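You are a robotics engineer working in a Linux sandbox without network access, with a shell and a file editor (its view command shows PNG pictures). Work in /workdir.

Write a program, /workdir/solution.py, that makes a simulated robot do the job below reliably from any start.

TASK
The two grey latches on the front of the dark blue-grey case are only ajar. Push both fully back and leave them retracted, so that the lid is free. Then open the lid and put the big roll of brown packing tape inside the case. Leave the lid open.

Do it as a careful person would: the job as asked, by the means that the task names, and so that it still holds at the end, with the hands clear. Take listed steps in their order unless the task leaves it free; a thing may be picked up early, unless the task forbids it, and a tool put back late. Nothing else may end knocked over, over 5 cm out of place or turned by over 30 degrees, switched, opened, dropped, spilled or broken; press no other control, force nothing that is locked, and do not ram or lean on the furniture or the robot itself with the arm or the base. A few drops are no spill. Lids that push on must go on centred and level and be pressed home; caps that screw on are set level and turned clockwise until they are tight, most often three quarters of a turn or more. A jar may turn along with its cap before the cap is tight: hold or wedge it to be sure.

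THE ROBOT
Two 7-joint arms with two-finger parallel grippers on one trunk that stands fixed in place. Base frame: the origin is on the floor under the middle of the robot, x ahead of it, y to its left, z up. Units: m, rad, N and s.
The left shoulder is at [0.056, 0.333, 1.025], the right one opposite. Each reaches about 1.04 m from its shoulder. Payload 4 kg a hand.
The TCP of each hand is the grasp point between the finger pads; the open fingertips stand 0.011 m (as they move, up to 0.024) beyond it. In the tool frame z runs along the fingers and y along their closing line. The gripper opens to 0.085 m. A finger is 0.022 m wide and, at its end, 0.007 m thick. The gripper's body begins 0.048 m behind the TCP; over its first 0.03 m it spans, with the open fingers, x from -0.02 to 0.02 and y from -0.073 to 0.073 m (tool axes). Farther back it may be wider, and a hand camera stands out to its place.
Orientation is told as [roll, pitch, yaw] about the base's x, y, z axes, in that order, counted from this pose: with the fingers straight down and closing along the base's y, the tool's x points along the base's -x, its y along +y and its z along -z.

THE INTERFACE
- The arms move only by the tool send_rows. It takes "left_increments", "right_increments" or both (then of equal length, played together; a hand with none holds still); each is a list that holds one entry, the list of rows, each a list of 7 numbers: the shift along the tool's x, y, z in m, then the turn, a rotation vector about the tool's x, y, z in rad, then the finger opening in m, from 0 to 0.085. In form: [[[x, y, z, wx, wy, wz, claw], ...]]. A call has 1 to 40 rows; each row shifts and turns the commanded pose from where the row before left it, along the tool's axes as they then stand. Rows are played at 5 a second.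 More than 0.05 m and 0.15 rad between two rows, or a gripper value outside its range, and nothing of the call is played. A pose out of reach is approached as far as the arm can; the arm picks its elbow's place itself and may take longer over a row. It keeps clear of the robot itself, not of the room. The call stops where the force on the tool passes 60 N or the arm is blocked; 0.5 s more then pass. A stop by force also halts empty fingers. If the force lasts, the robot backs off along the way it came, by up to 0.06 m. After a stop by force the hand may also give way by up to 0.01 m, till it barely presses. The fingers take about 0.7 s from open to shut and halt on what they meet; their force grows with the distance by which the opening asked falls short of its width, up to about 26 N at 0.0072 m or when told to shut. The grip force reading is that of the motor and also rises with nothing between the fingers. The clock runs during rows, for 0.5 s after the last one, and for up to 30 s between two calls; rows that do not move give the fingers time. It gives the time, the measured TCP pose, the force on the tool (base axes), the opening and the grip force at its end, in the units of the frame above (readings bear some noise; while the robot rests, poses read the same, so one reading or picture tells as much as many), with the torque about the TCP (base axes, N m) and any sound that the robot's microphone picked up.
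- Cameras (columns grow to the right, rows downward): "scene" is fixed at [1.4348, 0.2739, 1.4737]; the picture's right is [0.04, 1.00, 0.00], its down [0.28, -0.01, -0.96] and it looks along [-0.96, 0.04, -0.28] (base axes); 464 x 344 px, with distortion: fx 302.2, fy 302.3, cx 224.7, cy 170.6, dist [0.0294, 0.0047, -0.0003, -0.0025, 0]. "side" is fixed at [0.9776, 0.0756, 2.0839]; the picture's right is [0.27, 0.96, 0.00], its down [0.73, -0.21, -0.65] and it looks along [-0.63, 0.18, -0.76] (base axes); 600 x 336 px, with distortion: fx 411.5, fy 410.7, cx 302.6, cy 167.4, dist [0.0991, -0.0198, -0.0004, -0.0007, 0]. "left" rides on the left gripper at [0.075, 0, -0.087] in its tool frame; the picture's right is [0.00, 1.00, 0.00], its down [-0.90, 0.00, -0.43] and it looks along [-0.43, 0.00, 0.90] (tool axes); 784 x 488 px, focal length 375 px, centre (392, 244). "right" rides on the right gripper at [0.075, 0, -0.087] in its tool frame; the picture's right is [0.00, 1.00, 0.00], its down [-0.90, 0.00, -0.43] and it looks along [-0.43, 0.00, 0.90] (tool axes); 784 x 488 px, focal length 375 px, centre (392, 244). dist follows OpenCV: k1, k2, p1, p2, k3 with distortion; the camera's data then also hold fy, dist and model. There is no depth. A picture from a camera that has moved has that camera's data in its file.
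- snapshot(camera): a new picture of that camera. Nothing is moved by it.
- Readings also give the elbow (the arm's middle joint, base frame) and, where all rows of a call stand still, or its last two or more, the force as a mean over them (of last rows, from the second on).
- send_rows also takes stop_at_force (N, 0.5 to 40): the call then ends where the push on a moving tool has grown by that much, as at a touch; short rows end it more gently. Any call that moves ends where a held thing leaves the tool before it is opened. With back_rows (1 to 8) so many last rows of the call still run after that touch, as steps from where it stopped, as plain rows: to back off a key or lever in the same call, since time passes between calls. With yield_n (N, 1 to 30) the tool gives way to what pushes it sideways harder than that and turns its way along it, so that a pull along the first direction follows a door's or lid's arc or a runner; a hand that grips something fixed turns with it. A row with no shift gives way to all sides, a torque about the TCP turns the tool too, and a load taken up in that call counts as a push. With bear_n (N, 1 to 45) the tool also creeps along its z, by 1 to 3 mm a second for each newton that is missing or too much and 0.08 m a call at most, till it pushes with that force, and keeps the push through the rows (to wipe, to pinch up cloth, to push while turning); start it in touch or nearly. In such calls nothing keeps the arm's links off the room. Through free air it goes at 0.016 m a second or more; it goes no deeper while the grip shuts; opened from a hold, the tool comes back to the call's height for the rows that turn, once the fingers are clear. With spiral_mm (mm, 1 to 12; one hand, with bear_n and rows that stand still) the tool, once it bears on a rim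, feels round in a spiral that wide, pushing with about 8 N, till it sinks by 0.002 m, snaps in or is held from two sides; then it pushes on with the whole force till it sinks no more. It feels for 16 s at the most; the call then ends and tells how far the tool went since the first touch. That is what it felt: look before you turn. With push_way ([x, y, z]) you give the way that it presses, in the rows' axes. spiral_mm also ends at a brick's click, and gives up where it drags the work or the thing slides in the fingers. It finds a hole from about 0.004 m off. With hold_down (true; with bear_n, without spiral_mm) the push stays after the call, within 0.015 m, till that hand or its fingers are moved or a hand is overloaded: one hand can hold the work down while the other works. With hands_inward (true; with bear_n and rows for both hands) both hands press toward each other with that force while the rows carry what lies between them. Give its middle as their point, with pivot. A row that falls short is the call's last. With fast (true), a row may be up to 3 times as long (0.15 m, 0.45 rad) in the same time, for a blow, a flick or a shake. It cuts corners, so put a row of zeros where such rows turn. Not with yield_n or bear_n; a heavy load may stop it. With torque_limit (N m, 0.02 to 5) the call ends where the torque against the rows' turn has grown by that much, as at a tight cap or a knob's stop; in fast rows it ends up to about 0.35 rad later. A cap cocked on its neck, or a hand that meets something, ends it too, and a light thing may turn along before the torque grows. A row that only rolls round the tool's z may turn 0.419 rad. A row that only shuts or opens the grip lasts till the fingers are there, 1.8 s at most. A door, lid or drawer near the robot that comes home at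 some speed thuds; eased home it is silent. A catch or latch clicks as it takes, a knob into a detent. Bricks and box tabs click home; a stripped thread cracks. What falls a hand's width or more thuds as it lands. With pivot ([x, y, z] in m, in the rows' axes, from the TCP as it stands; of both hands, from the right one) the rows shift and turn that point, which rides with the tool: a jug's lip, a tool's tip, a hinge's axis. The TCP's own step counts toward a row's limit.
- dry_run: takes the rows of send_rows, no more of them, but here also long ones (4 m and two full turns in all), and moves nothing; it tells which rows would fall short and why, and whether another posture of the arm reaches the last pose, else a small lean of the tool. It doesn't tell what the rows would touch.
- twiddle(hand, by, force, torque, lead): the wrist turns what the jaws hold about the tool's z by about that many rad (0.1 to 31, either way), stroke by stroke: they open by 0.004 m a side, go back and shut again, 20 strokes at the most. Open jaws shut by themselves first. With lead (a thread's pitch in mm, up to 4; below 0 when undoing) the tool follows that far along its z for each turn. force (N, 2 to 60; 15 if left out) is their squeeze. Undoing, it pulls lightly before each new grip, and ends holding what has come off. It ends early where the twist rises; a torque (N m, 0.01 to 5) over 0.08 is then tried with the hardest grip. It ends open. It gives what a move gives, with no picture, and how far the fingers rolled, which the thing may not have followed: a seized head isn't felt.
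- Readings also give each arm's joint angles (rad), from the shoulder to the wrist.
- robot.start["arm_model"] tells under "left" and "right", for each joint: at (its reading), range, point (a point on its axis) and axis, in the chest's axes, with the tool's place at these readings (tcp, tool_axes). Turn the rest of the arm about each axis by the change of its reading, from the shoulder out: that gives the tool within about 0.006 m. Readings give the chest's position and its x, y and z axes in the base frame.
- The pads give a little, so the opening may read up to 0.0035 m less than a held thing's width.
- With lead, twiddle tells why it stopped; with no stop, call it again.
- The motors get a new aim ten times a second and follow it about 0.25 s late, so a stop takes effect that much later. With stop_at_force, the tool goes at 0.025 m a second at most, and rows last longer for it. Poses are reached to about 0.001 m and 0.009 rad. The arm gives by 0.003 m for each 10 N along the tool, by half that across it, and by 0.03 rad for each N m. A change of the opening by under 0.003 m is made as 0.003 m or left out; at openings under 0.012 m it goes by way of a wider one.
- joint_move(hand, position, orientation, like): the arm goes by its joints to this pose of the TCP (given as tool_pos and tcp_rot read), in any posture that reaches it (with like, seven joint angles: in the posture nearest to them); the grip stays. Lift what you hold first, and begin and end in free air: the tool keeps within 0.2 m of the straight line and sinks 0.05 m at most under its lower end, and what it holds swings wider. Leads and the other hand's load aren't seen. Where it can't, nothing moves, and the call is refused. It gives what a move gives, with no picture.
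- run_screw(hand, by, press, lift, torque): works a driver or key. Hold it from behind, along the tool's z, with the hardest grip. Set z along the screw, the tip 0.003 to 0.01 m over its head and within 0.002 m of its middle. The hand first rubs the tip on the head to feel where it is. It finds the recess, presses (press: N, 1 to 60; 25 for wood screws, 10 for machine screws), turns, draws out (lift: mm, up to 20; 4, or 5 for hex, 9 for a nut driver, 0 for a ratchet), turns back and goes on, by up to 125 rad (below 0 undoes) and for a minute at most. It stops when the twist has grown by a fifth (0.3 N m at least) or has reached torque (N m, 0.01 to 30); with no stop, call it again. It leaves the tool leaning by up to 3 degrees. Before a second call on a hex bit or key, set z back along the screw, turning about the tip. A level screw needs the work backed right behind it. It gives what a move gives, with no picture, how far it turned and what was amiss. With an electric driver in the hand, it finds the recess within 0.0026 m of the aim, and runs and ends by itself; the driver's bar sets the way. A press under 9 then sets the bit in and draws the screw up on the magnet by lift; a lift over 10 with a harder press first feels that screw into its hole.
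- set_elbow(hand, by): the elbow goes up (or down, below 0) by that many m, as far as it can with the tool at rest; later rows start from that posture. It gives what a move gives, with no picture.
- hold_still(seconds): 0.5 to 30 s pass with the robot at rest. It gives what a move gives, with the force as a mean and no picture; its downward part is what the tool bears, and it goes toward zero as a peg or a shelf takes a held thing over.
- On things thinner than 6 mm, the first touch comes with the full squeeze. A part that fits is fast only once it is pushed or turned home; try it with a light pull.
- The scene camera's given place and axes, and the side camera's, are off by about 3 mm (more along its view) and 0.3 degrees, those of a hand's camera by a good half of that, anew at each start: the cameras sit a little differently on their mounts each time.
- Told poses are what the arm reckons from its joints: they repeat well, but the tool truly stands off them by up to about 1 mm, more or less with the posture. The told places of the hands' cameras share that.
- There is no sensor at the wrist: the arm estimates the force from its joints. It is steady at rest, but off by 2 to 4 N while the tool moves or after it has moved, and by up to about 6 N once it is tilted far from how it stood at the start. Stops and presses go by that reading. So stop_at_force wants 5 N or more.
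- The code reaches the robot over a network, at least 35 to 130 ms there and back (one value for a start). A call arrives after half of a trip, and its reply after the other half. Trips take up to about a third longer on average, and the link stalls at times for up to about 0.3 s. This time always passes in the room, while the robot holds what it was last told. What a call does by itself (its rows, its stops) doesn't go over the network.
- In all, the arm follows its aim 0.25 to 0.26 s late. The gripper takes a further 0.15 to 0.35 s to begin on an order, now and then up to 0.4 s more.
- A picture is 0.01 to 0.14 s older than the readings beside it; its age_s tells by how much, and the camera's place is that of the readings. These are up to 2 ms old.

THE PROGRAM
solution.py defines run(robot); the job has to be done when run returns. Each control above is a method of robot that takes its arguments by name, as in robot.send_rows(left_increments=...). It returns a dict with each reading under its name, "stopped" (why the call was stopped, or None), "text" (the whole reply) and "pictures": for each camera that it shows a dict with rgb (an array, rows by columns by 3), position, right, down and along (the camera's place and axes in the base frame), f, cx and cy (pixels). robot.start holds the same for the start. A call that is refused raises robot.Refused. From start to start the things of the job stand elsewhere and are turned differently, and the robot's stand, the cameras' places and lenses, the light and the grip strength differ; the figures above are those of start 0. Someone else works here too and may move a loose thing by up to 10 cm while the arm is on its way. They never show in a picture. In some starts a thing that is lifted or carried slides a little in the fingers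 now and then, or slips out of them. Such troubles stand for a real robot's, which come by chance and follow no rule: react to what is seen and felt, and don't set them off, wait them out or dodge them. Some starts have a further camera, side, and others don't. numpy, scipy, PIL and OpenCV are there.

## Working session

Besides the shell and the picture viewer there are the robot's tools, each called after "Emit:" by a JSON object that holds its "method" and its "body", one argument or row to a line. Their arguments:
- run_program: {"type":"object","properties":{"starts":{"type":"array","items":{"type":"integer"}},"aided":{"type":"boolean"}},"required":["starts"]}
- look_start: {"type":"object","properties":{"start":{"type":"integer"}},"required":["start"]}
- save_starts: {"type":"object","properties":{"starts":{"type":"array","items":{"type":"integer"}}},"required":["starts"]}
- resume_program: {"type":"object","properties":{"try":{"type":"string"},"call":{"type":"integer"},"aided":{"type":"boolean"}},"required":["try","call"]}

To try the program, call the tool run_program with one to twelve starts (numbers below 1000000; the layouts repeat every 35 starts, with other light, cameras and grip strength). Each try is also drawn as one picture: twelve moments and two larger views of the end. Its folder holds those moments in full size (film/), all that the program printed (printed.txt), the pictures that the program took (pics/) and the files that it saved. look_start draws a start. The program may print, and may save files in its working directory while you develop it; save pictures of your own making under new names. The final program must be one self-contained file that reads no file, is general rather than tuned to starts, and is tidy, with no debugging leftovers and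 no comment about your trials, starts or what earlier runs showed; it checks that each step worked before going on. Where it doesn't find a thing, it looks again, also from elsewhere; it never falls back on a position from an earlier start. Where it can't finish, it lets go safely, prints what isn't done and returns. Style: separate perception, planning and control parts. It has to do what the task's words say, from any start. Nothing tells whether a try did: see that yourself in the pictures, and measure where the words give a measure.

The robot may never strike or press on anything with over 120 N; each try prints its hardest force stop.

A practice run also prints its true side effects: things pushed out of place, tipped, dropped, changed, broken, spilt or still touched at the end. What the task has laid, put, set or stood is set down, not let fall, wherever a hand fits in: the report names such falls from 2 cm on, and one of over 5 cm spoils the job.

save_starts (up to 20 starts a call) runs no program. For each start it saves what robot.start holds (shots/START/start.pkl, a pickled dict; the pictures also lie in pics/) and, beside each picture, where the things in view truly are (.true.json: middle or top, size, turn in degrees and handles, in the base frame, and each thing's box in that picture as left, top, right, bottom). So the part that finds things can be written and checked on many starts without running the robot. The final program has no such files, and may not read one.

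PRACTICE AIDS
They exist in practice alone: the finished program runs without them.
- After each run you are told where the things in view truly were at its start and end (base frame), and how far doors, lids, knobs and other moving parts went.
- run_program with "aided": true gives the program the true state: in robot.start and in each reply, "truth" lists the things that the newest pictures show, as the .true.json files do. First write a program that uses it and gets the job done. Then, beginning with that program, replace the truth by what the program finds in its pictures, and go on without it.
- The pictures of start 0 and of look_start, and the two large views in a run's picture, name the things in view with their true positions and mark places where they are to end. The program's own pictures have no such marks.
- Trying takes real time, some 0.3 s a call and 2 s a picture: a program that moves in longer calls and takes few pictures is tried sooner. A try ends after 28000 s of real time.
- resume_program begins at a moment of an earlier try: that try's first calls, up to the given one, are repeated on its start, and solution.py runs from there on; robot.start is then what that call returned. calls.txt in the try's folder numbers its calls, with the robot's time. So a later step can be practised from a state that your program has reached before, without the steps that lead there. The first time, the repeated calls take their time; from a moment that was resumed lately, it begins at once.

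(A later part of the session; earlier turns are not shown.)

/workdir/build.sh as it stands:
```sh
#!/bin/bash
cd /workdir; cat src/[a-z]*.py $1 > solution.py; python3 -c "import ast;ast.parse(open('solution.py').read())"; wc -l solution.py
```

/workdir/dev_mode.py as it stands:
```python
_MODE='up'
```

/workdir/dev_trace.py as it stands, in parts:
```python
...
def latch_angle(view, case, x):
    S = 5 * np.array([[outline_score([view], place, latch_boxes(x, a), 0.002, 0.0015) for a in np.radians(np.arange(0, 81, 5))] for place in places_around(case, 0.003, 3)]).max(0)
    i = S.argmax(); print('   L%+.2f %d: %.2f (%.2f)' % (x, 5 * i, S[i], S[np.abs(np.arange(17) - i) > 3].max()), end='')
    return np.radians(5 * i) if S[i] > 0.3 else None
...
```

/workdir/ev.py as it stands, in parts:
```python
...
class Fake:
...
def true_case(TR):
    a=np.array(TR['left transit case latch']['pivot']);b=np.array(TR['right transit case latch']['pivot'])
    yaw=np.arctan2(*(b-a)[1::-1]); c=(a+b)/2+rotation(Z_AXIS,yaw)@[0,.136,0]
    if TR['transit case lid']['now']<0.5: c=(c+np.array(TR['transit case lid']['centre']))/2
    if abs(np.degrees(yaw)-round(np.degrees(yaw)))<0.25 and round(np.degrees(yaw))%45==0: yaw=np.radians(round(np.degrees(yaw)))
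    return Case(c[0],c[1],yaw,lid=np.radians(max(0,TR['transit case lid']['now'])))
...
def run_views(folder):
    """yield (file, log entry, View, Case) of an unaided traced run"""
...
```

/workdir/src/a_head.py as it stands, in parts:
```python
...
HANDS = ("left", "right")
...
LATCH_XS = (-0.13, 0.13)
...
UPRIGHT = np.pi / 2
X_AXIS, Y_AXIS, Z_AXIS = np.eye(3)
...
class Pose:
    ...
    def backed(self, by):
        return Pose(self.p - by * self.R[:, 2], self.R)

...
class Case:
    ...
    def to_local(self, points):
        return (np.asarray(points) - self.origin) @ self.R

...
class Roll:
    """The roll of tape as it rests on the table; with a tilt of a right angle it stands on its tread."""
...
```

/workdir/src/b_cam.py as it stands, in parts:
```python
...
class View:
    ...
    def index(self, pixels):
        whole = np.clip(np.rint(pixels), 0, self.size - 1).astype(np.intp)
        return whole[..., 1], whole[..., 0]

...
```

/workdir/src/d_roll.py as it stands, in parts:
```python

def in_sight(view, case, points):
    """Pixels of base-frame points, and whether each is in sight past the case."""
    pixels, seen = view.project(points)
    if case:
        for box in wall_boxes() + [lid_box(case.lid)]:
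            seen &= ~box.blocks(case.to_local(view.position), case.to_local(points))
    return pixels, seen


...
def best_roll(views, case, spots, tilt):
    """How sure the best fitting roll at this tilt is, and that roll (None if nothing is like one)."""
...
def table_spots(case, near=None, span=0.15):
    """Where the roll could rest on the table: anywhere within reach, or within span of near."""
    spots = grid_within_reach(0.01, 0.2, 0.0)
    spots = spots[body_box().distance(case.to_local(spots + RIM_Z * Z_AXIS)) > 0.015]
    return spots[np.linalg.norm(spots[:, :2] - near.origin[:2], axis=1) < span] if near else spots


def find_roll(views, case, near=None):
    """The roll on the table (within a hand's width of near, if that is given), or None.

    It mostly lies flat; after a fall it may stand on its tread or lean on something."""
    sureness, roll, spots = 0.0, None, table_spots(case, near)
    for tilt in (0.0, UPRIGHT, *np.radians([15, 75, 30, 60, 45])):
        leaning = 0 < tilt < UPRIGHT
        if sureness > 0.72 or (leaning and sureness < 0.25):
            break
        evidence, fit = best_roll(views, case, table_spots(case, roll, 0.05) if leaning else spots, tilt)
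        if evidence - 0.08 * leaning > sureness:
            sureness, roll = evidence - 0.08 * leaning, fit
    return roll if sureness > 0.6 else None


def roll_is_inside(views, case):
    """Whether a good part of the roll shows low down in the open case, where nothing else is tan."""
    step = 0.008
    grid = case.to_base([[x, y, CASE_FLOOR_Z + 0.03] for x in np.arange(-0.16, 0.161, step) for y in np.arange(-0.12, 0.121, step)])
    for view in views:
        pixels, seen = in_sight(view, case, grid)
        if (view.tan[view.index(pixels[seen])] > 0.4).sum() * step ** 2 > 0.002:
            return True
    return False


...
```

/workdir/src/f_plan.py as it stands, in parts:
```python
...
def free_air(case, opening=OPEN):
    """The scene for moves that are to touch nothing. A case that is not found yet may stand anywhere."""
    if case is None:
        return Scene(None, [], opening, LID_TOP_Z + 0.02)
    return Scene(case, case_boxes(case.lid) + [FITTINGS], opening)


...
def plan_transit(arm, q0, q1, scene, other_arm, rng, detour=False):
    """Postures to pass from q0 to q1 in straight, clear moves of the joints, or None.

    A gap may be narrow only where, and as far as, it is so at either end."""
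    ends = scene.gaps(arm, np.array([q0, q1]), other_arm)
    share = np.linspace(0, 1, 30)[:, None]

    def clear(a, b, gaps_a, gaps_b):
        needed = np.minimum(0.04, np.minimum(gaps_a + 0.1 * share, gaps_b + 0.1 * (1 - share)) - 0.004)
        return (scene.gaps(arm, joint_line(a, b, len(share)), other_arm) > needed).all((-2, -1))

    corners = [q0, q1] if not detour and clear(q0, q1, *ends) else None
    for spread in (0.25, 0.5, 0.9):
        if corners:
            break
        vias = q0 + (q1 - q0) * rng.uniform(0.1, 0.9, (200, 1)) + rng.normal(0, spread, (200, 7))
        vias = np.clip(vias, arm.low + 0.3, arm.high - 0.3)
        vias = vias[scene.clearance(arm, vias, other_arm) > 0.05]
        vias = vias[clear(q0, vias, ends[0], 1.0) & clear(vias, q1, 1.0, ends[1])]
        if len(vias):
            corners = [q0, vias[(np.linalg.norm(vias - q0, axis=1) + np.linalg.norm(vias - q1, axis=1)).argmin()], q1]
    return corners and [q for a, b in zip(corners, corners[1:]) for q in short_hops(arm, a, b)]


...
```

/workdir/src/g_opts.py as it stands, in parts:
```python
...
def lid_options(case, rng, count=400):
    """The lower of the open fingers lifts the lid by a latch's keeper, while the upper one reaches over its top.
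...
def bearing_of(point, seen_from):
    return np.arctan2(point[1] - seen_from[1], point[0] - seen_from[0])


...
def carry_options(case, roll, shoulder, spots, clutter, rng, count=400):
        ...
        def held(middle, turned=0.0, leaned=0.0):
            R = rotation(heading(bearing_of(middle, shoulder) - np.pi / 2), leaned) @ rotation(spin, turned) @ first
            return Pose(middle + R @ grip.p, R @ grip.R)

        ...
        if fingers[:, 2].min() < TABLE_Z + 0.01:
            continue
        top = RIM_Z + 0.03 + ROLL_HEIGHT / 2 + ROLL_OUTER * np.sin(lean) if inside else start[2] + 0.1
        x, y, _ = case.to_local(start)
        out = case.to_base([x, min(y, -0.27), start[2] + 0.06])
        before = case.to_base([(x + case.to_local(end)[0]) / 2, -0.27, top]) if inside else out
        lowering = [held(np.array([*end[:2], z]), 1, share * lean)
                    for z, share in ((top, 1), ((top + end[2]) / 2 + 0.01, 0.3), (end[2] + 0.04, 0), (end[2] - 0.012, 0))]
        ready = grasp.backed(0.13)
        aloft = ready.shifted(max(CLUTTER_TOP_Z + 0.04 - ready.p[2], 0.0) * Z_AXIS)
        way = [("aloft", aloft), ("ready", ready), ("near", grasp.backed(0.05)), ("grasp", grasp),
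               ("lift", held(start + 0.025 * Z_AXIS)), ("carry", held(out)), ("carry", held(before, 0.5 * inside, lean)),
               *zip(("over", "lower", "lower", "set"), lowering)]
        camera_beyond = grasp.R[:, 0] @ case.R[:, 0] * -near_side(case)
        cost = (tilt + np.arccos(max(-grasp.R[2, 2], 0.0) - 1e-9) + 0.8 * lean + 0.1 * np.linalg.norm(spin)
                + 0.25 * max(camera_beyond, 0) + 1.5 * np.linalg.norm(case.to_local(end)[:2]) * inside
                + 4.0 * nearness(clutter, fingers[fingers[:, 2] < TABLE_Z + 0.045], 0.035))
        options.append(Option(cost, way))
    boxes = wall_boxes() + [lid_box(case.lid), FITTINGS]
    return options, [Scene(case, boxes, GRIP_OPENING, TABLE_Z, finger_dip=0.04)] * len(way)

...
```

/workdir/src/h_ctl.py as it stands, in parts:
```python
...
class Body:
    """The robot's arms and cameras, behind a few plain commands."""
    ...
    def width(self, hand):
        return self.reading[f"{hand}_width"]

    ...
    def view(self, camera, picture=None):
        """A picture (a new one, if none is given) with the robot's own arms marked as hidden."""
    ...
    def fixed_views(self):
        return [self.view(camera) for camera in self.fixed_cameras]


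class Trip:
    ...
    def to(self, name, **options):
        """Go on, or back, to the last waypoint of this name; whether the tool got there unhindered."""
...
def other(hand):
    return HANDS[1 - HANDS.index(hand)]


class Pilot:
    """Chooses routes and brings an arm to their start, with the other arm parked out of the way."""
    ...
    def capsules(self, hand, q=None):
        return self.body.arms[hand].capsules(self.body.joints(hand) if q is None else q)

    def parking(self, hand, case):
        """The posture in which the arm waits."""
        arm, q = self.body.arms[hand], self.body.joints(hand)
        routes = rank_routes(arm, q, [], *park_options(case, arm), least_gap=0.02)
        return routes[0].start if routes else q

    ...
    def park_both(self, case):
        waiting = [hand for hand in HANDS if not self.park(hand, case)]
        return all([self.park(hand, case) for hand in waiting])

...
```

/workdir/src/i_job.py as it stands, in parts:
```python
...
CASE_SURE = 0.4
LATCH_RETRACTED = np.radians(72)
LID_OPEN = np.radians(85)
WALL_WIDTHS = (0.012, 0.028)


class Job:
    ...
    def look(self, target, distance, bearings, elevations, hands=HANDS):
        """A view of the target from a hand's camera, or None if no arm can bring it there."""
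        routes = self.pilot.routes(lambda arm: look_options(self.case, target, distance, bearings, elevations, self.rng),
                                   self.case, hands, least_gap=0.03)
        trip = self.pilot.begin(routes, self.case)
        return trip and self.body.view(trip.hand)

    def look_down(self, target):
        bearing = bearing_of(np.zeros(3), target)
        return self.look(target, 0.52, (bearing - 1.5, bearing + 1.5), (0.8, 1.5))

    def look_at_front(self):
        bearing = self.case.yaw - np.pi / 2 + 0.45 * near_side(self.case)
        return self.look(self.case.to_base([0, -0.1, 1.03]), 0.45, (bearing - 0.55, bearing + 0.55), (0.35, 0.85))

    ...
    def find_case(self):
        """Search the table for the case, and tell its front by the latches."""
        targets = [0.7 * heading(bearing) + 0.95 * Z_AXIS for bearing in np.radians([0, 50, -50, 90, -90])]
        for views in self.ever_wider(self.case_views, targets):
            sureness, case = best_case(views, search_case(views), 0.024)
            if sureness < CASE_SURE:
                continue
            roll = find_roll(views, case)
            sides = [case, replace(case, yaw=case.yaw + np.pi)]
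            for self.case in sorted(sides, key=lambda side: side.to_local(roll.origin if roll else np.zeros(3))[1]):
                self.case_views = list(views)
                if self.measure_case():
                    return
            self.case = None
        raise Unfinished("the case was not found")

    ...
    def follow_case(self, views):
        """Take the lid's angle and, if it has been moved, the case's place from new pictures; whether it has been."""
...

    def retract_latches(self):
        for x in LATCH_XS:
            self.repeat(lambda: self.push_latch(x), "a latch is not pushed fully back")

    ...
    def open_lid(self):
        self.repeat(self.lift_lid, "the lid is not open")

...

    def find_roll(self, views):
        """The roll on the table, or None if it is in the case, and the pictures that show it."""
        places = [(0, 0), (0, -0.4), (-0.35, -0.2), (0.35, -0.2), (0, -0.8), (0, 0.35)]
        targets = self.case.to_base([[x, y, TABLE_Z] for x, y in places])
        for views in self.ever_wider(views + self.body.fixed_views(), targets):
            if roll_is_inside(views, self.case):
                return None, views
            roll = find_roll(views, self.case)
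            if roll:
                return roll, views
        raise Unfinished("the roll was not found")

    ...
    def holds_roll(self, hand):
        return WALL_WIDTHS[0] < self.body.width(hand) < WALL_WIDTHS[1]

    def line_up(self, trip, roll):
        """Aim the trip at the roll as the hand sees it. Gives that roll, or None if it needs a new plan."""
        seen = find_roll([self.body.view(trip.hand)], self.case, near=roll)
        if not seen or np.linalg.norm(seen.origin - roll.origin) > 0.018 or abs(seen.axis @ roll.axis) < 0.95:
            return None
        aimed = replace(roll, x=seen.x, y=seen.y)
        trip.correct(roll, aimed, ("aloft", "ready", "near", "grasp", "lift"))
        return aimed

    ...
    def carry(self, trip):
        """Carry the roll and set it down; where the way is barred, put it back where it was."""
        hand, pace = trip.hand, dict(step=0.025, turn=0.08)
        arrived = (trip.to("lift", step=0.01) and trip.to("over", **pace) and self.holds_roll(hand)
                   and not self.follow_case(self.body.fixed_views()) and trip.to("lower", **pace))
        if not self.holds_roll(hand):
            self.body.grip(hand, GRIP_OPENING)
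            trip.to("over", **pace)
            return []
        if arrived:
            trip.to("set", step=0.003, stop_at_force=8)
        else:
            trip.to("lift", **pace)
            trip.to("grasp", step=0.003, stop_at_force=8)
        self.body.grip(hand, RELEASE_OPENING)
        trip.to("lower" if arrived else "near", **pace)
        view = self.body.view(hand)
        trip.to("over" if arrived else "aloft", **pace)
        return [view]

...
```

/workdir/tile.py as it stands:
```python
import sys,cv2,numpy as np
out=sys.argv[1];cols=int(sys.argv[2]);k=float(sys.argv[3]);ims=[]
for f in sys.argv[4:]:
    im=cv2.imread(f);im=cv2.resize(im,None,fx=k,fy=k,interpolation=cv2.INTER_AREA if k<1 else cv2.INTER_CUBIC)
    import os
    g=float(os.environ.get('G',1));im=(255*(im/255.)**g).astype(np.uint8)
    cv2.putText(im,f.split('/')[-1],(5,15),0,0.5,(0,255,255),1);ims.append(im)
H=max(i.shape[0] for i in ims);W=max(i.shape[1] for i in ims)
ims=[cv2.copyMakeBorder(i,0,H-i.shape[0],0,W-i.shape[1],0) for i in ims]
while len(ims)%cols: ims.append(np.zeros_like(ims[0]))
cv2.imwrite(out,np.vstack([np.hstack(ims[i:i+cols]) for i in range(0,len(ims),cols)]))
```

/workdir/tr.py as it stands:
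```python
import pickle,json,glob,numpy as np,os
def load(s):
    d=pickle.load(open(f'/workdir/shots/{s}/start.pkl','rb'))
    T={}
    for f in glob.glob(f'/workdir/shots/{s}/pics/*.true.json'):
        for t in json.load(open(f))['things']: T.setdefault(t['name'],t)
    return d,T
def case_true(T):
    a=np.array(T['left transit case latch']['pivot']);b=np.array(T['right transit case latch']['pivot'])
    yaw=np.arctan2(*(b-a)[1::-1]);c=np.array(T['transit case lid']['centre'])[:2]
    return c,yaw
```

```bash
cd /workdir; cat > t10.py <<'E'
exec(open('ev.py').read())
rng=np.random.default_rng(0)
for s in (0,1,3,4,7,14,16,25,28):
    st,T=load(s); body=Body(Fake(st)); P=Pilot(body,rng); case=true_case(T)
    routes=P.routes(lambda arm: lid_options(case,rng),case,rounds=3)
    out=[]
    for r in routes[:4]:
        arm=body.arms[r.hand]; q0=P.parking(r.hand,case); caps=P.capsules(other(r.hand),P.parking(other(r.hand),case))
        t=time.time()
        out.append(''.join(str(len(plan_transit(arm,q0,r.start,free_air(case),caps,rng) or [])) for _ in range(5))+' %.1fs'%((time.time()-t)/5))
    print(s,len(routes),out,flush=True)
E
timeout 550 python3 t10.py
```

```text
0 21 ['23232 0.2s', '33333 0.2s', '33234 0.2s', '22332 0.2s']
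1 366 ['43444 0.5s', '44443 0.6s', '44443 0.4s', '34444 0.5s']
3 225 ['33434 0.5s', '65404 0.6s', '45434 0.3s', '36343 0.5s']
4 208 ['32232 0.1s', '23223 0.2s', '33223 0.1s', '32332 0.1s']
7 41 ['22223 0.2s', '32222 0.1s', '22332 0.2s', '22232 0.1s']
14 13 ['33333 0.1s', '33333 0.1s', '22222 0.1s', '32233 0.1s']
16 202 ['34045 0.4s', '45445 0.3s', '50000 0.5s', '04054 0.4s']
25 174 ['44444 0.3s', '44444 0.4s', '00000 0.6s', '65004 0.5s']
28 98 ['00034 0.5s', '43444 0.3s', '34430 0.6s', '35334 0.4s']
```

```bash
cd /workdir; sed -i 's/for spread in (0.25, 0.5, 0.9):/for spread in (0.25, 0.4, 0.6, 0.9):/' src/f_plan.py; echo "_MODE='lean'" > dev_mode.py; ./build.sh "dev_trace.py dev_stand.py dev_mode.py"
```

```text
1563 solution.py
```

Emit:
{"method": "run_program", "body": {
  "starts": [28,29,30],
  "aided": true
}}

```text
start 28: the program ran to its end; ended at 241 s after 100 calls; force stops 0; side effects: packing tape on the floor; picture: runs/023_start28/film.png
truly, at the start (base frame, m): left transit case latch middle [0.555, -0.408, 1.035], turned to 25.0 degrees (shut 0.0, open 80.0); right transit case latch middle [0.726, -0.604, 1.035], turned to 25.0 degrees (shut 0.0, open 80.0); transit case lid middle [0.755, -0.406, 1.102], turned to -0.0 degrees (shut 0.0, open 105.0); packing tape roll middle [0.367, -0.665, 0.824], turned -148.0 degrees; transit case middle [0.75, -0.41, 0.925], turned -49.0 degrees
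truly, at the end (base frame, m): left transit case latch middle [0.553, -0.41, 1.016], turned to 80.0 degrees (shut 0.0, open 80.0); right transit case latch middle [0.724, -0.606, 1.016], turned to 80.0 degrees (shut 0.0, open 80.0); transit case lid middle [0.922, -0.26, 1.168], turned to 105.0 degrees (shut 0.0, open 105.0); transit case middle [0.751, -0.41, 0.925], turned -49.0 degrees
truly, parts that move: left transit case latch turns from 0 (shut) to 80 (open) degrees: 25 at the start, 25 to 80 on the way, 80 at the end; right transit case latch turns from 0 (shut) to 80 (open) degrees: 25 at the start, 25 to 80 on the way, 80 at the end; transit case lid turns from 0 (shut) to 105 (open) degrees: -0 at the start, -0 to 105 on the way, 105 at the end
t0 360 r 0.09 0.04    L-0.13 25: 0.72 (0.46)measure True (0.7528 -0.4047 311.37 lid 0)
t18 88 r 0.82 0.52  ev 0.67 lid 0   L-0.13 25: 0.73 (0.28)   L-0.13 75: 0.78 (0.28)latch True (0.7538 -0.4051 311.34 lid 0)
t38 72 r 0.69 0.63  ev 0.68 lid 0   L+0.13 25: 0.94 (0.67)   L+0.13 80: 0.92 (0.59)latch True (0.7535 -0.4055 311.26 lid 0)
t50 61 l 1.51 0.38   HOP left failed want [0.191 0.002 0.798 0.823 1.393 1.351 1.032] have [-0.323  0.012  0.274  0.812  1.398  1.356  1.035] None
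 ev 0.65 lid 0 ev 0.80 lid 105roll (array([ 0.365, -0.665,  0.824]), 0, 0)
t94 435 r 1.40 1.26 pick True w 0.0213
 set -105 STOOD [ 0.562 -0.473  0.861] 306 59
roll (array([ 0.557, -0.471,  0.861]), 299, 60)
t142 169 r 1.95 1.66 pick False w 0.0521
roll (array([ 0.559, -0.469,  0.861]), 299, 60)
t161 165 r 1.95 1.84 pick False w 0.0521
roll (array([ 0.559, -0.468,  0.857]), 300, 45)
t183 118 r 2.02 1.70 pick True w 0.0209
  t214 to over False place 5.5 err [0. 0. 0.] F [-0.5, 0.4, 1.1] w 0.000 stopped in row 13 (right hand): the held thing lef ['heard: thud']
roll (array([-0.059, -0.201,  0.857]), 156, 90)
t221 0 [] t221 0 [] Not done: the roll is out of reach.
cpu 73

start 29: the program ran to its end; ended at 196 s after 90 calls; force stops 0; side effects: none; picture: runs/023_start29/film.png
truly, at the start (base frame, m): left transit case latch middle [0.495, 0.232, 1.035], turned to 25.0 degrees (shut 0.0, open 80.0); right transit case latch middle [0.755, 0.232, 1.035], turned to 25.0 degrees (shut 0.0, open 80.0); transit case lid middle [0.625, 0.384, 1.102], turned to -0.0 degrees (shut 0.0, open 105.0); packing tape roll middle [0.573, -0.159, 0.824], turned 151.0 degrees; transit case middle [0.625, 0.377, 0.925], turned 0.0 degrees
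truly, at the end (base frame, m): left transit case latch middle [0.495, 0.228, 1.016], turned to 80.0 degrees (shut 0.0, open 80.0); right transit case latch middle [0.755, 0.229, 1.016], turned to 80.0 degrees (shut 0.0, open 80.0); transit case lid middle [0.624, 0.606, 1.168], turned to 105.0 degrees (shut 0.0, open 105.0); packing tape roll middle [0.713, 0.403, 0.832], turned 130.0 degrees; transit case middle [0.625, 0.378, 0.925], turned 0.0 degrees
truly, parts that move: left transit case latch turns from 0 (shut) to 80 (open) degrees: 25 at the start, 25 to 80 on the way, 80 at the end; right transit case latch turns from 0 (shut) to 80 (open) degrees: 25 at the start, 25 to 80 on the way, 80 at the end; transit case lid turns from 0 (shut) to 105 (open) degrees: -0 at the start, -0 to 105 on the way, 105 at the end
t0 454 r 0.30 0.18    L-0.13 25: 1.00 (0.63)measure True (0.6231 0.3853 0.04 lid 0)
t15 138 r 0.76 0.52  ev 0.62 lid 0   L-0.13 25: 0.72 (0.22)   L-0.13 80: 0.69 (0.35)latch True (0.6239 0.3849 0.23 lid 0)
t34 75 r 0.89 0.73  ev 0.64 lid 0   L+0.13 25: 0.93 (0.76)   L+0.13 80: 0.80 (0.53)latch True (0.6239 0.3846 0.11 lid 0)
t46 788 l 1.18 0.26  ev 0.62 lid 0 ev 0.80 lid 105roll (array([ 0.572, -0.157,  0.824]), 0, 0)
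t88 650 r 1.24 1.10 pick True w 0.0208
 set -101 STOOD [0.669 0.193 0.86 ] -2 55
roll (array([0.675, 0.196, 0.861]), -2, 60)
t142 46 l 2.35 1.77 pick True w 0.0211
 ev 0.81 lid 105 set 4 roll None
Done: both latches are retracted, the lid is open and the roll is in the case.
cpu 30

start 30: the program ran to its end; ended at 196 s after 97 calls; force stops 0; side effects: none; picture: runs/023_start30/film.png
truly, at the start (base frame, m): left transit case latch middle [0.595, 0.206, 1.035], turned to 25.0 degrees (shut 0.0, open 80.0); right transit case latch middle [0.855, 0.206, 1.035], turned to 25.0 degrees (shut 0.0, open 80.0); transit case lid middle [0.725, 0.358, 1.102], turned to -0.0 degrees (shut 0.0, open 105.0); packing tape roll middle [0.553, 0.036, 0.824], turned -94.0 degrees; transit case middle [0.725, 0.351, 0.925], turned 0.0 degrees
truly, at the end (base frame, m): left transit case latch middle [0.595, 0.203, 1.016], turned to 80.0 degrees (shut 0.0, open 80.0); right transit case latch middle [0.855, 0.203, 1.016], turned to 80.0 degrees (shut 0.0, open 80.0); transit case lid middle [0.724, 0.58, 1.168], turned to 105.0 degrees (shut 0.0, open 105.0); packing tape roll middle [0.64, 0.403, 0.832], turned -104.0 degrees; transit case middle [0.725, 0.352, 0.925], turned 0.0 degrees
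truly, parts that move: left transit case latch turns from 0 (shut) to 80 (open) degrees: 25 at the start, 25 to 80 on the way, 80 at the end; right transit case latch turns from 0 (shut) to 80 (open) degrees: 25 at the start, 25 to 80 on the way, 80 at the end; transit case lid turns from 0 (shut) to 105 (open) degrees: -0 at the start, -0 to 105 on the way, 105 at the end
t0 418 r 0.32 0.24    L-0.13 25: 0.55 (0.18)measure True (0.7246 0.3597 0.04 lid 0)
t13 135 r 0.78 0.52  ev 0.71 lid 0   L-0.13 25: 0.70 (0.33)   L-0.13 75: 0.73 (0.27)latch True (0.7244 0.3599 0.04 lid 0)
t33 35 r 1.29 0.84  ev 0.70 lid 0   L+0.13 25: 0.65 (0.28)   L+0.13 80: 0.73 (0.36)latch True (0.7242 0.3600 0.03 lid 0)
t48 776 l 1.02 0.25  ev 0.49 lid 0 ev 0.80 lid 105roll (array([0.551, 0.037, 0.824]), 0, 0)
t98 320 r 1.60 1.44 pick False w 0.0522
roll (array([ 0.617, -0.034,  0.824]), 0, 0)
t117 528 r 1.40 1.31 pick True w 0.0226
  t137 to lower False place 5.5 err [0. 0. 0.] F [-1.5, -3.1, 0.8] w 0.000 stopped in row 16 (right hand): the held thing lef ['heard: thud']
STOOD [0.719 0.171 0.861] -4 60
roll (array([0.597, 0.092, 0.824]), 0, 0)
t151 314 l 0.85 0.63 pick True w 0.0192
 ev 0.75 lid 105 set 1 roll None
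Done: both latches are retracted, the lid is open and the roll is in the case.
cpu 33
```

View /workdir/runs/023_start28/film.png

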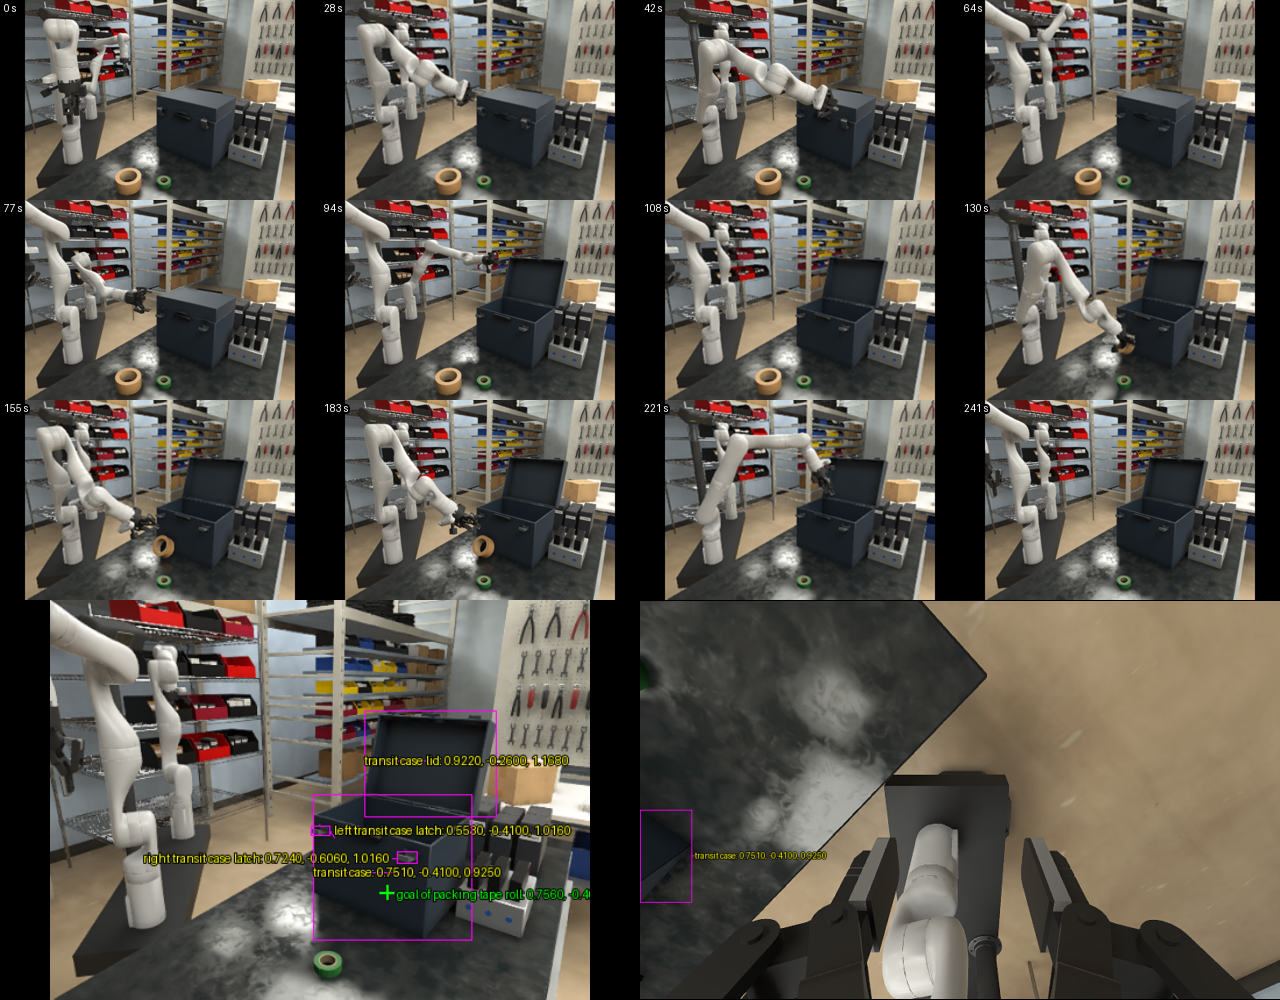

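```bash
cd /workdir; tail -22 runs/023_start28/calls.txt | tr '\n' ';'; ls runs/023_start28/pics/*.png | tail -24 | xargs -n1 basename | tr '\n' ' '
```

```text
79 181.9 s send_rows;80 182.0 s snapshot;81 182.8 s send_rows;82 182.8 s snapshot;83 182.9 s snapshot;84 196.5 s joint_move;85 198.3 s joint_move;86 199.4 s send_rows;87 199.5 s snapshot;88 202.7 s send_rows;89 202.7 s snapshot;90 204.7 s send_rows;91 207.5 s send_rows;92 209.4 s send_rows;93 210.6 s send_rows;94 213.7 s send_rows;95 216.4 s send_rows;96 221.2 s send_rows;97 221.2 s snapshot;98 221.3 s snapshot;99 237.8 s joint_move;100 240.5 s joint_move;041_side.png 049_left.png 050_scene.png 051_side.png 052_scene.png 053_side.png 063_right.png 065_right.png 078_scene.png 079_side.png 083_right.png 085_right.png 087_right.png 089_scene.png 090_side.png 095_right.png 097_right.png 099_right.png 101_scene.png 102_side.png 107_right.png 109_right.png 119_scene.png 120_side.png 
```

```bash
cd /workdir; cat > u4.py <<'E'
exec(open('ev.py').read())
for run,near in (('023_start28',Roll(.56,-.47)),('023_start29',Roll(.67,.19))):
  V=list(run_views('runs/'+run))
  for f,e,v,c in V:
    if not c or not c.lid or e['reading']['t']<141 or e['cam'] not in HANDS or e['by'][0]=='carry': continue
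    out=[]
    for tilt in (0,30,37,45,52,60,67,75,90):
        s,r=best_roll([v],c,table_spots(c,near,0.05),np.radians(tilt) if tilt<90 else UPRIGHT)
        out.append('%d:%.2f/%3.0f'%(tilt,s,np.degrees(r.yaw)))
    print(f.split('/')[-1][:-4].ljust(10),e['by'][0][:8].ljust(8),' '.join(out),flush=True)
E
timeout 500 python3 u4.py; cd runs/023_start28/pics; G=0.7 python3 /workdir/tile.py /workdir/v/a.png 3 0.5 083_right.png 085_right.png 087_right.png 095_right.png 097_right.png 099_right.png
```

```text
083_right  line_up  0:0.22/ -0 30:0.43/334 37:0.48/  0 45:0.76/304 52:0.86/300 60:0.77/299 67:0.73/301 75:0.63/304 90:0.49/119
085_right  line_up  0:0.19/  0 30:0.32/317 37:0.40/305 45:0.60/303 52:0.80/301 60:0.65/301 67:0.46/318 75:0.46/317 90:0.27/139
087_right  move_rol 0:0.22/ -0 30:0.38/333 37:0.48/316 45:0.75/304 52:0.87/300 60:0.76/298 67:0.73/300 75:0.68/304 90:0.44/119
095_right  line_up  0:0.23/  0 30:0.44/329 37:0.61/318 45:0.79/300 52:0.79/298 60:0.73/296 67:0.72/298 75:0.67/306 90:0.44/116
097_right  line_up  0:0.22/ -0 30:0.37/318 37:0.46/305 45:0.66/303 52:0.81/301 60:0.64/302 67:0.53/303 75:0.47/310 90:0.30/137
099_right  move_rol 0:0.24/  0 30:0.47/329 37:0.59/-34 45:0.76/300 52:0.81/299 60:0.74/295 67:0.72/298 75:0.66/306 90:0.40/132
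107_right  line_up  0:0.23/ -0 30:0.42/287 37:0.50/311 45:0.76/301 52:0.89/302 60:0.71/291 67:0.66/289 75:0.58/287 90:0.36/103
109_right  line_up  0:0.11/  0 30:0.31/301 37:0.46/298 45:0.61/299 52:0.85/302 60:0.69/303 67:0.58/307 75:0.50/332 90:0.33/131
089_left   line_up  0:0.28/ -0 30:0.48/351 37:0.67/353 45:0.91/  1 52:0.74/355 60:0.70/  4 67:0.63/  3 75:0.62/339 90:0.49/ -1
091_left   line_up  0:0.17/  0 30:0.44/354 37:0.57/ -6 45:0.85/  0 52:0.67/  2 60:0.67/  3 67:0.52/ -1 75:0.47/  1 90:0.41/  1
```

View /workdir/v/a.png

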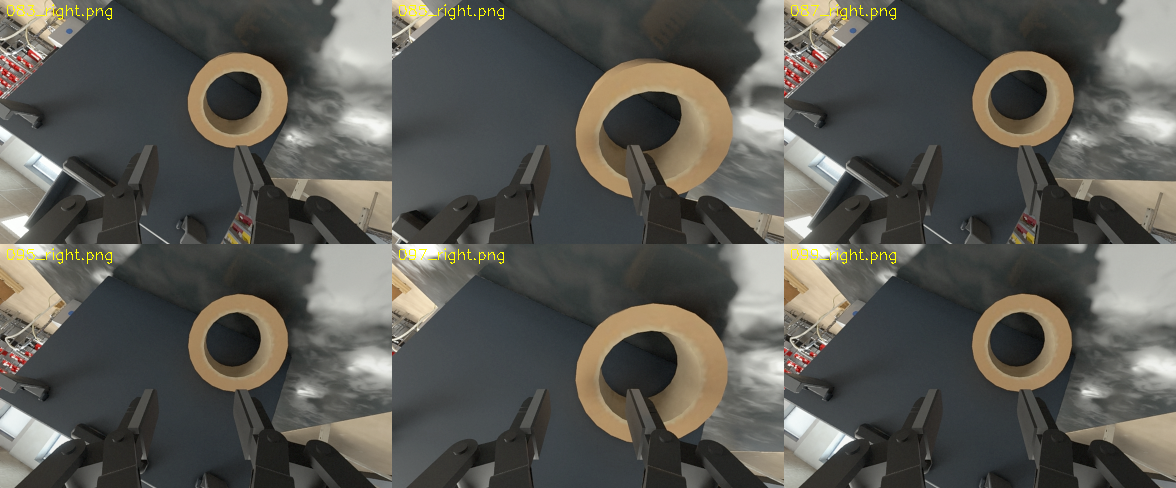

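```bash
cd /workdir; python3 - <<'E'
def sub(f,a,b):
    s=open(f).read(); assert s.count(a)==1,(f,a,s.count(a)); open(f,'w').write(s.replace(a,b))
s=open('src/d_roll.py').read()
a=s.index('def find_roll'); b=s.index('def roll_is_inside')
s=s[:a]+'''def find_roll(views, case, near=None):
    """How sure the best fitting roll on the table (within a hand's width of near, if given) is, and that roll.

    It mostly lies flat; after a fall it may stand on its tread or lean on something."""
    sureness, roll = 0.0, None
    for tilt in (0.0, UPRIGHT, *np.radians(range(10, 90, 10))):
        leaning = 0 < tilt < UPRIGHT
        if sureness > ROLL_SURE or (leaning and not roll):
            break
        evidence, fit = best_roll(views, case, table_spots(case, roll, 0.05) if leaning else table_spots(case, near), tilt)
        if evidence - 0.08 * leaning > sureness:
            sureness, roll = evidence - 0.08 * leaning, fit
    return sureness, roll


'''+s[b:]
s=s.replace('''
def in_sight''','''
ROLL_LIKELY, ROLL_SEEN, ROLL_SURE = 0.45, 0.55, 0.78


def in_sight''',1)
open('src/d_roll.py','w').write(s)
sub('src/i_job.py','''            roll = find_roll(views, case)
            sides = [case, replace(case, yaw=case.yaw + np.pi)]
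            for self.case in sorted(sides, key=lambda side: side.to_local(roll.origin if roll else np.zeros(3))[1]):
''','''            sureness, roll = best_roll(views, case, table_spots(case), 0.0)
            in_front = roll.origin if sureness > ROLL_SEEN else np.zeros(3)
            sides = [case, replace(case, yaw=case.yaw + np.pi)]
            for self.case in sorted(sides, key=lambda side: side.to_local(in_front)[1]):
''')
sub('src/i_job.py','''            roll = find_roll(views, self.case)
            if roll:
                return roll, views
''','''            sureness, roll = find_roll(views, self.case)
            if sureness > ROLL_SURE and not roll.tilt:
                return roll, views
            closer = self.look_down(roll.origin, 0.4) if sureness > ROLL_LIKELY else None
            if closer:
                sureness, roll = find_roll([closer], self.case, near=roll)
                if sureness > ROLL_SEEN:
                    return roll, views + [closer]
''')
sub('src/i_job.py','''    def look_down(self, target):
        bearing = bearing_of(np.zeros(3), target)
        return self.look(target, 0.52, (bearing - 1.5, bearing + 1.5), (0.8, 1.5))
''','''    def look_down(self, target, distance=0.52):
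        bearing = bearing_of(np.zeros(3), target)
        return self.look(target, distance, (bearing - 1.5, bearing + 1.5), (0.8, 1.5))
''')
sub('src/i_job.py','''        seen = find_roll([self.body.view(trip.hand)], self.case, near=roll)
        if not seen or np.linalg''','''        sureness, seen = find_roll([self.body.view(trip.hand)], self.case, near=roll)
        if sureness < ROLL_SEEN or np.linalg''')
sub('src/i_job.py','''            trip.to("over", **pace)
            return []
''','''            trip.to("over", **pace)
            return [self.body.view(hand)]
''')
sub('src/g_opts.py','''("lift", held(start + 0.025 * Z_AXIS)), ("carry", held(out)), ("carry", held(before, 0.5 * inside, lean)),
''','''("lift", held(start + 0.025 * Z_AXIS)), ("carry", held(out, levelled)),
               ("carry", held(before, max(levelled, 0.5 * inside), lean)),
''')
sub('src/g_opts.py','''        ready = grasp.backed(0.13)
''','''        levelled = float(roll.tilt > 0)
        ready = grasp.backed(0.13)
''')
E
sed -n '/---- the roll/,/---- the whole/p' src/i_job.py
```

```text
    # ---- the roll

    def stow_roll(self):
        views = []
        for _ in range(3 * TRIES):
            roll, views = self.find_roll(views)
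            if roll is None:
                return
            views = self.move_roll(roll, clutter(views, self.case, roll))
        raise Unfinished("the roll is not in the case")

    def find_roll(self, views):
        """The roll on the table, or None if it is in the case, and the pictures that show it."""
        places = [(0, 0), (0, -0.4), (-0.35, -0.2), (0.35, -0.2), (0, -0.8), (0, 0.35)]
        targets = self.case.to_base([[x, y, TABLE_Z] for x, y in places])
        for views in self.ever_wider(views + self.body.fixed_views(), targets):
            if roll_is_inside(views, self.case):
                return None, views
            sureness, roll = find_roll(views, self.case)
            if sureness > ROLL_SURE and not roll.tilt:
                return roll, views
            closer = self.look_down(roll.origin, 0.4) if sureness > ROLL_LIKELY else None
            if closer:
                sureness, roll = find_roll([closer], self.case, near=roll)
                if sureness > ROLL_SEEN:
                    return roll, views + [closer]
        raise Unfinished("the roll was not found")

    def carry_routes(self, roll, spots, clutter, rounds):
        return self.pilot.routes(lambda arm: carry_options(self.case, roll, arm.shoulder, np.array(spots), clutter, self.rng),
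                                 self.case, rounds=rounds)

    def move_roll(self, roll, clutter):
        """Bring the roll into the case or, where no arm can do that in one go, nearer to it.

        Gives the last picture that the hand took with the roll at rest."""
        routes = self.carry_routes(roll, spots_inside(self.case), clutter, 2)
        spots = spots_in_front(self.case, roll, clutter)
        while spots and not routes:
            routes, spots = self.carry_routes(roll, spots[:5], clutter, 1), spots[5:]
        trip = self.pilot.begin(routes, self.case, GRIP_OPENING)
        if not trip:
            raise Unfinished("the roll is out of reach")
        if not self.pick_up(trip, roll):
            self.body.grip(trip.hand, GRIP_OPENING)
            trip.to("ready")
            view = self.body.view(trip.hand)
            trip.to("aloft")
            return [view]
        return self.carry(trip)

    def holds_roll(self, hand):
        return WALL_WIDTHS[0] < self.body.width(hand) < WALL_WIDTHS[1]

    def line_up(self, trip, roll):
        """Aim the trip at the roll as the hand sees it. Gives that roll, or None if it needs a new plan."""
        sureness, seen = find_roll([self.body.view(trip.hand)], self.case, near=roll)
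        if sureness < ROLL_SEEN or np.linalg.norm(seen.origin - roll.origin) > 0.018 or abs(seen.axis @ roll.axis) < 0.95:
            return None
        aimed = replace(roll, x=seen.x, y=seen.y)
        trip.correct(roll, aimed, ("aloft", "ready", "near", "grasp", "lift"))
        return aimed

    def pick_up(self, trip, roll):
        """Close in on the roll by sight and pinch its wall; whether the fingers hold it."""
        roll = self.line_up(trip, roll)
        if not (roll and trip.to("near") and self.line_up(trip, roll) and trip.to("near")
                and trip.to("grasp", step=0.005, stop_at_force=15)):
            return False
        self.body.grip(trip.hand, 0.0)
        return self.holds_roll(trip.hand)

    def carry(self, trip):
        """Carry the roll and set it down; where the way is barred, put it back where it was."""
        hand, pace = trip.hand, dict(step=0.025, turn=0.08)
        arrived = (trip.to("lift", step=0.01) and trip.to("over", **pace) and self.holds_roll(hand)
                   and not self.follow_case(self.body.fixed_views()) and trip.to("lower", **pace))
        if not self.holds_roll(hand):
            self.body.grip(hand, GRIP_OPENING)
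            trip.to("over", **pace)
            return [self.body.view(hand)]
        if arrived:
            trip.to("set", step=0.003, stop_at_force=8)
        else:
            trip.to("lift", **pace)
            trip.to("grasp", step=0.003, stop_at_force=8)
        self.body.grip(hand, RELEASE_OPENING)
        trip.to("lower" if arrived else "near", **pace)
        view = self.body.view(hand)
        trip.to("over" if arrived else "aloft", **pace)
        return [view]

    # ---- the whole
```

```bash
cd /workdir; python3 - <<'E'
def sub(f,a,b):
    s=open(f).read(); assert s.count(a)==1,(f,a,s.count(a)); open(f,'w').write(s.replace(a,b))
f='src/i_job.py'
sub(f,'''WALL_WIDTHS = (0.012, 0.028)
''','''LEAST_WALL, MOST_WALL = 0.012, 0.028
''')
sub(f,'''LATCH_RETRACTED = np.radians(72)
''','''LATCH_RETRACTED, LATCH_RAISED = np.radians(72), np.radians(62)
''')
sub(f,'''        return WALL_WIDTHS[0] < self.body.width(hand) < WALL_WIDTHS[1]
''','''        return self.body.width(hand) > LEAST_WALL
''')
sub(f,'''        return self.holds_roll(trip.hand)

    def carry(''','''        return LEAST_WALL < self.body.width(trip.hand) < MOST_WALL

    def carry(''')
sub(f,'''    def retract_latches(self):
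        for x in LATCH_XS:
''','''    def retract_latches(self, xs=LATCH_XS):
        for x in xs:
''')
s=open(f).read()
a=s.index('    # ---- the whole')
s=s[:a]+'''    # ---- the end

    def look_over(self):
        """See that the lid and the latches still stand as they were left, and set them right if not."""
        view = self.look_at_front()
        self.follow_case(([view] if view else []) + self.body.fixed_views())
        angles = {x: view and latch_angle(view, self.case, x) for x in LATCH_XS}
        self.retract_latches([x for x, angle in angles.items() if angle is not None and angle < LATCH_RAISED])
        self.open_lid()


def run(robot):
    job = Job(robot)
    steps = {"find the case": job.find_case, "retract both latches": job.retract_latches, "open the lid": job.open_lid,
             "put the roll inside": job.stow_roll, "leave the latches retracted and the lid open": job.look_over}
    try:
        for name in list(steps):
            steps[name]()
            del steps[name]
        print("Done: both latches are retracted, the lid is open and the roll is in the case.")
    except (Unfinished, robot.Refused) as trouble:
        print(f"Stopped: {trouble}. Not done: {'; '.join(steps)}.")
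    job.pilot.park_both(job.case)
'''
open(f,'w').write(s)
E
cat > dev_noside.py <<'E'

# ---- dev: no side camera
_run2 = run
def run(robot):
    robot.start['pictures'].pop('side', None)
    _run2(robot)
E
./build.sh "dev_trace.py dev_noside.py"
```

```text
1549 solution.py
```

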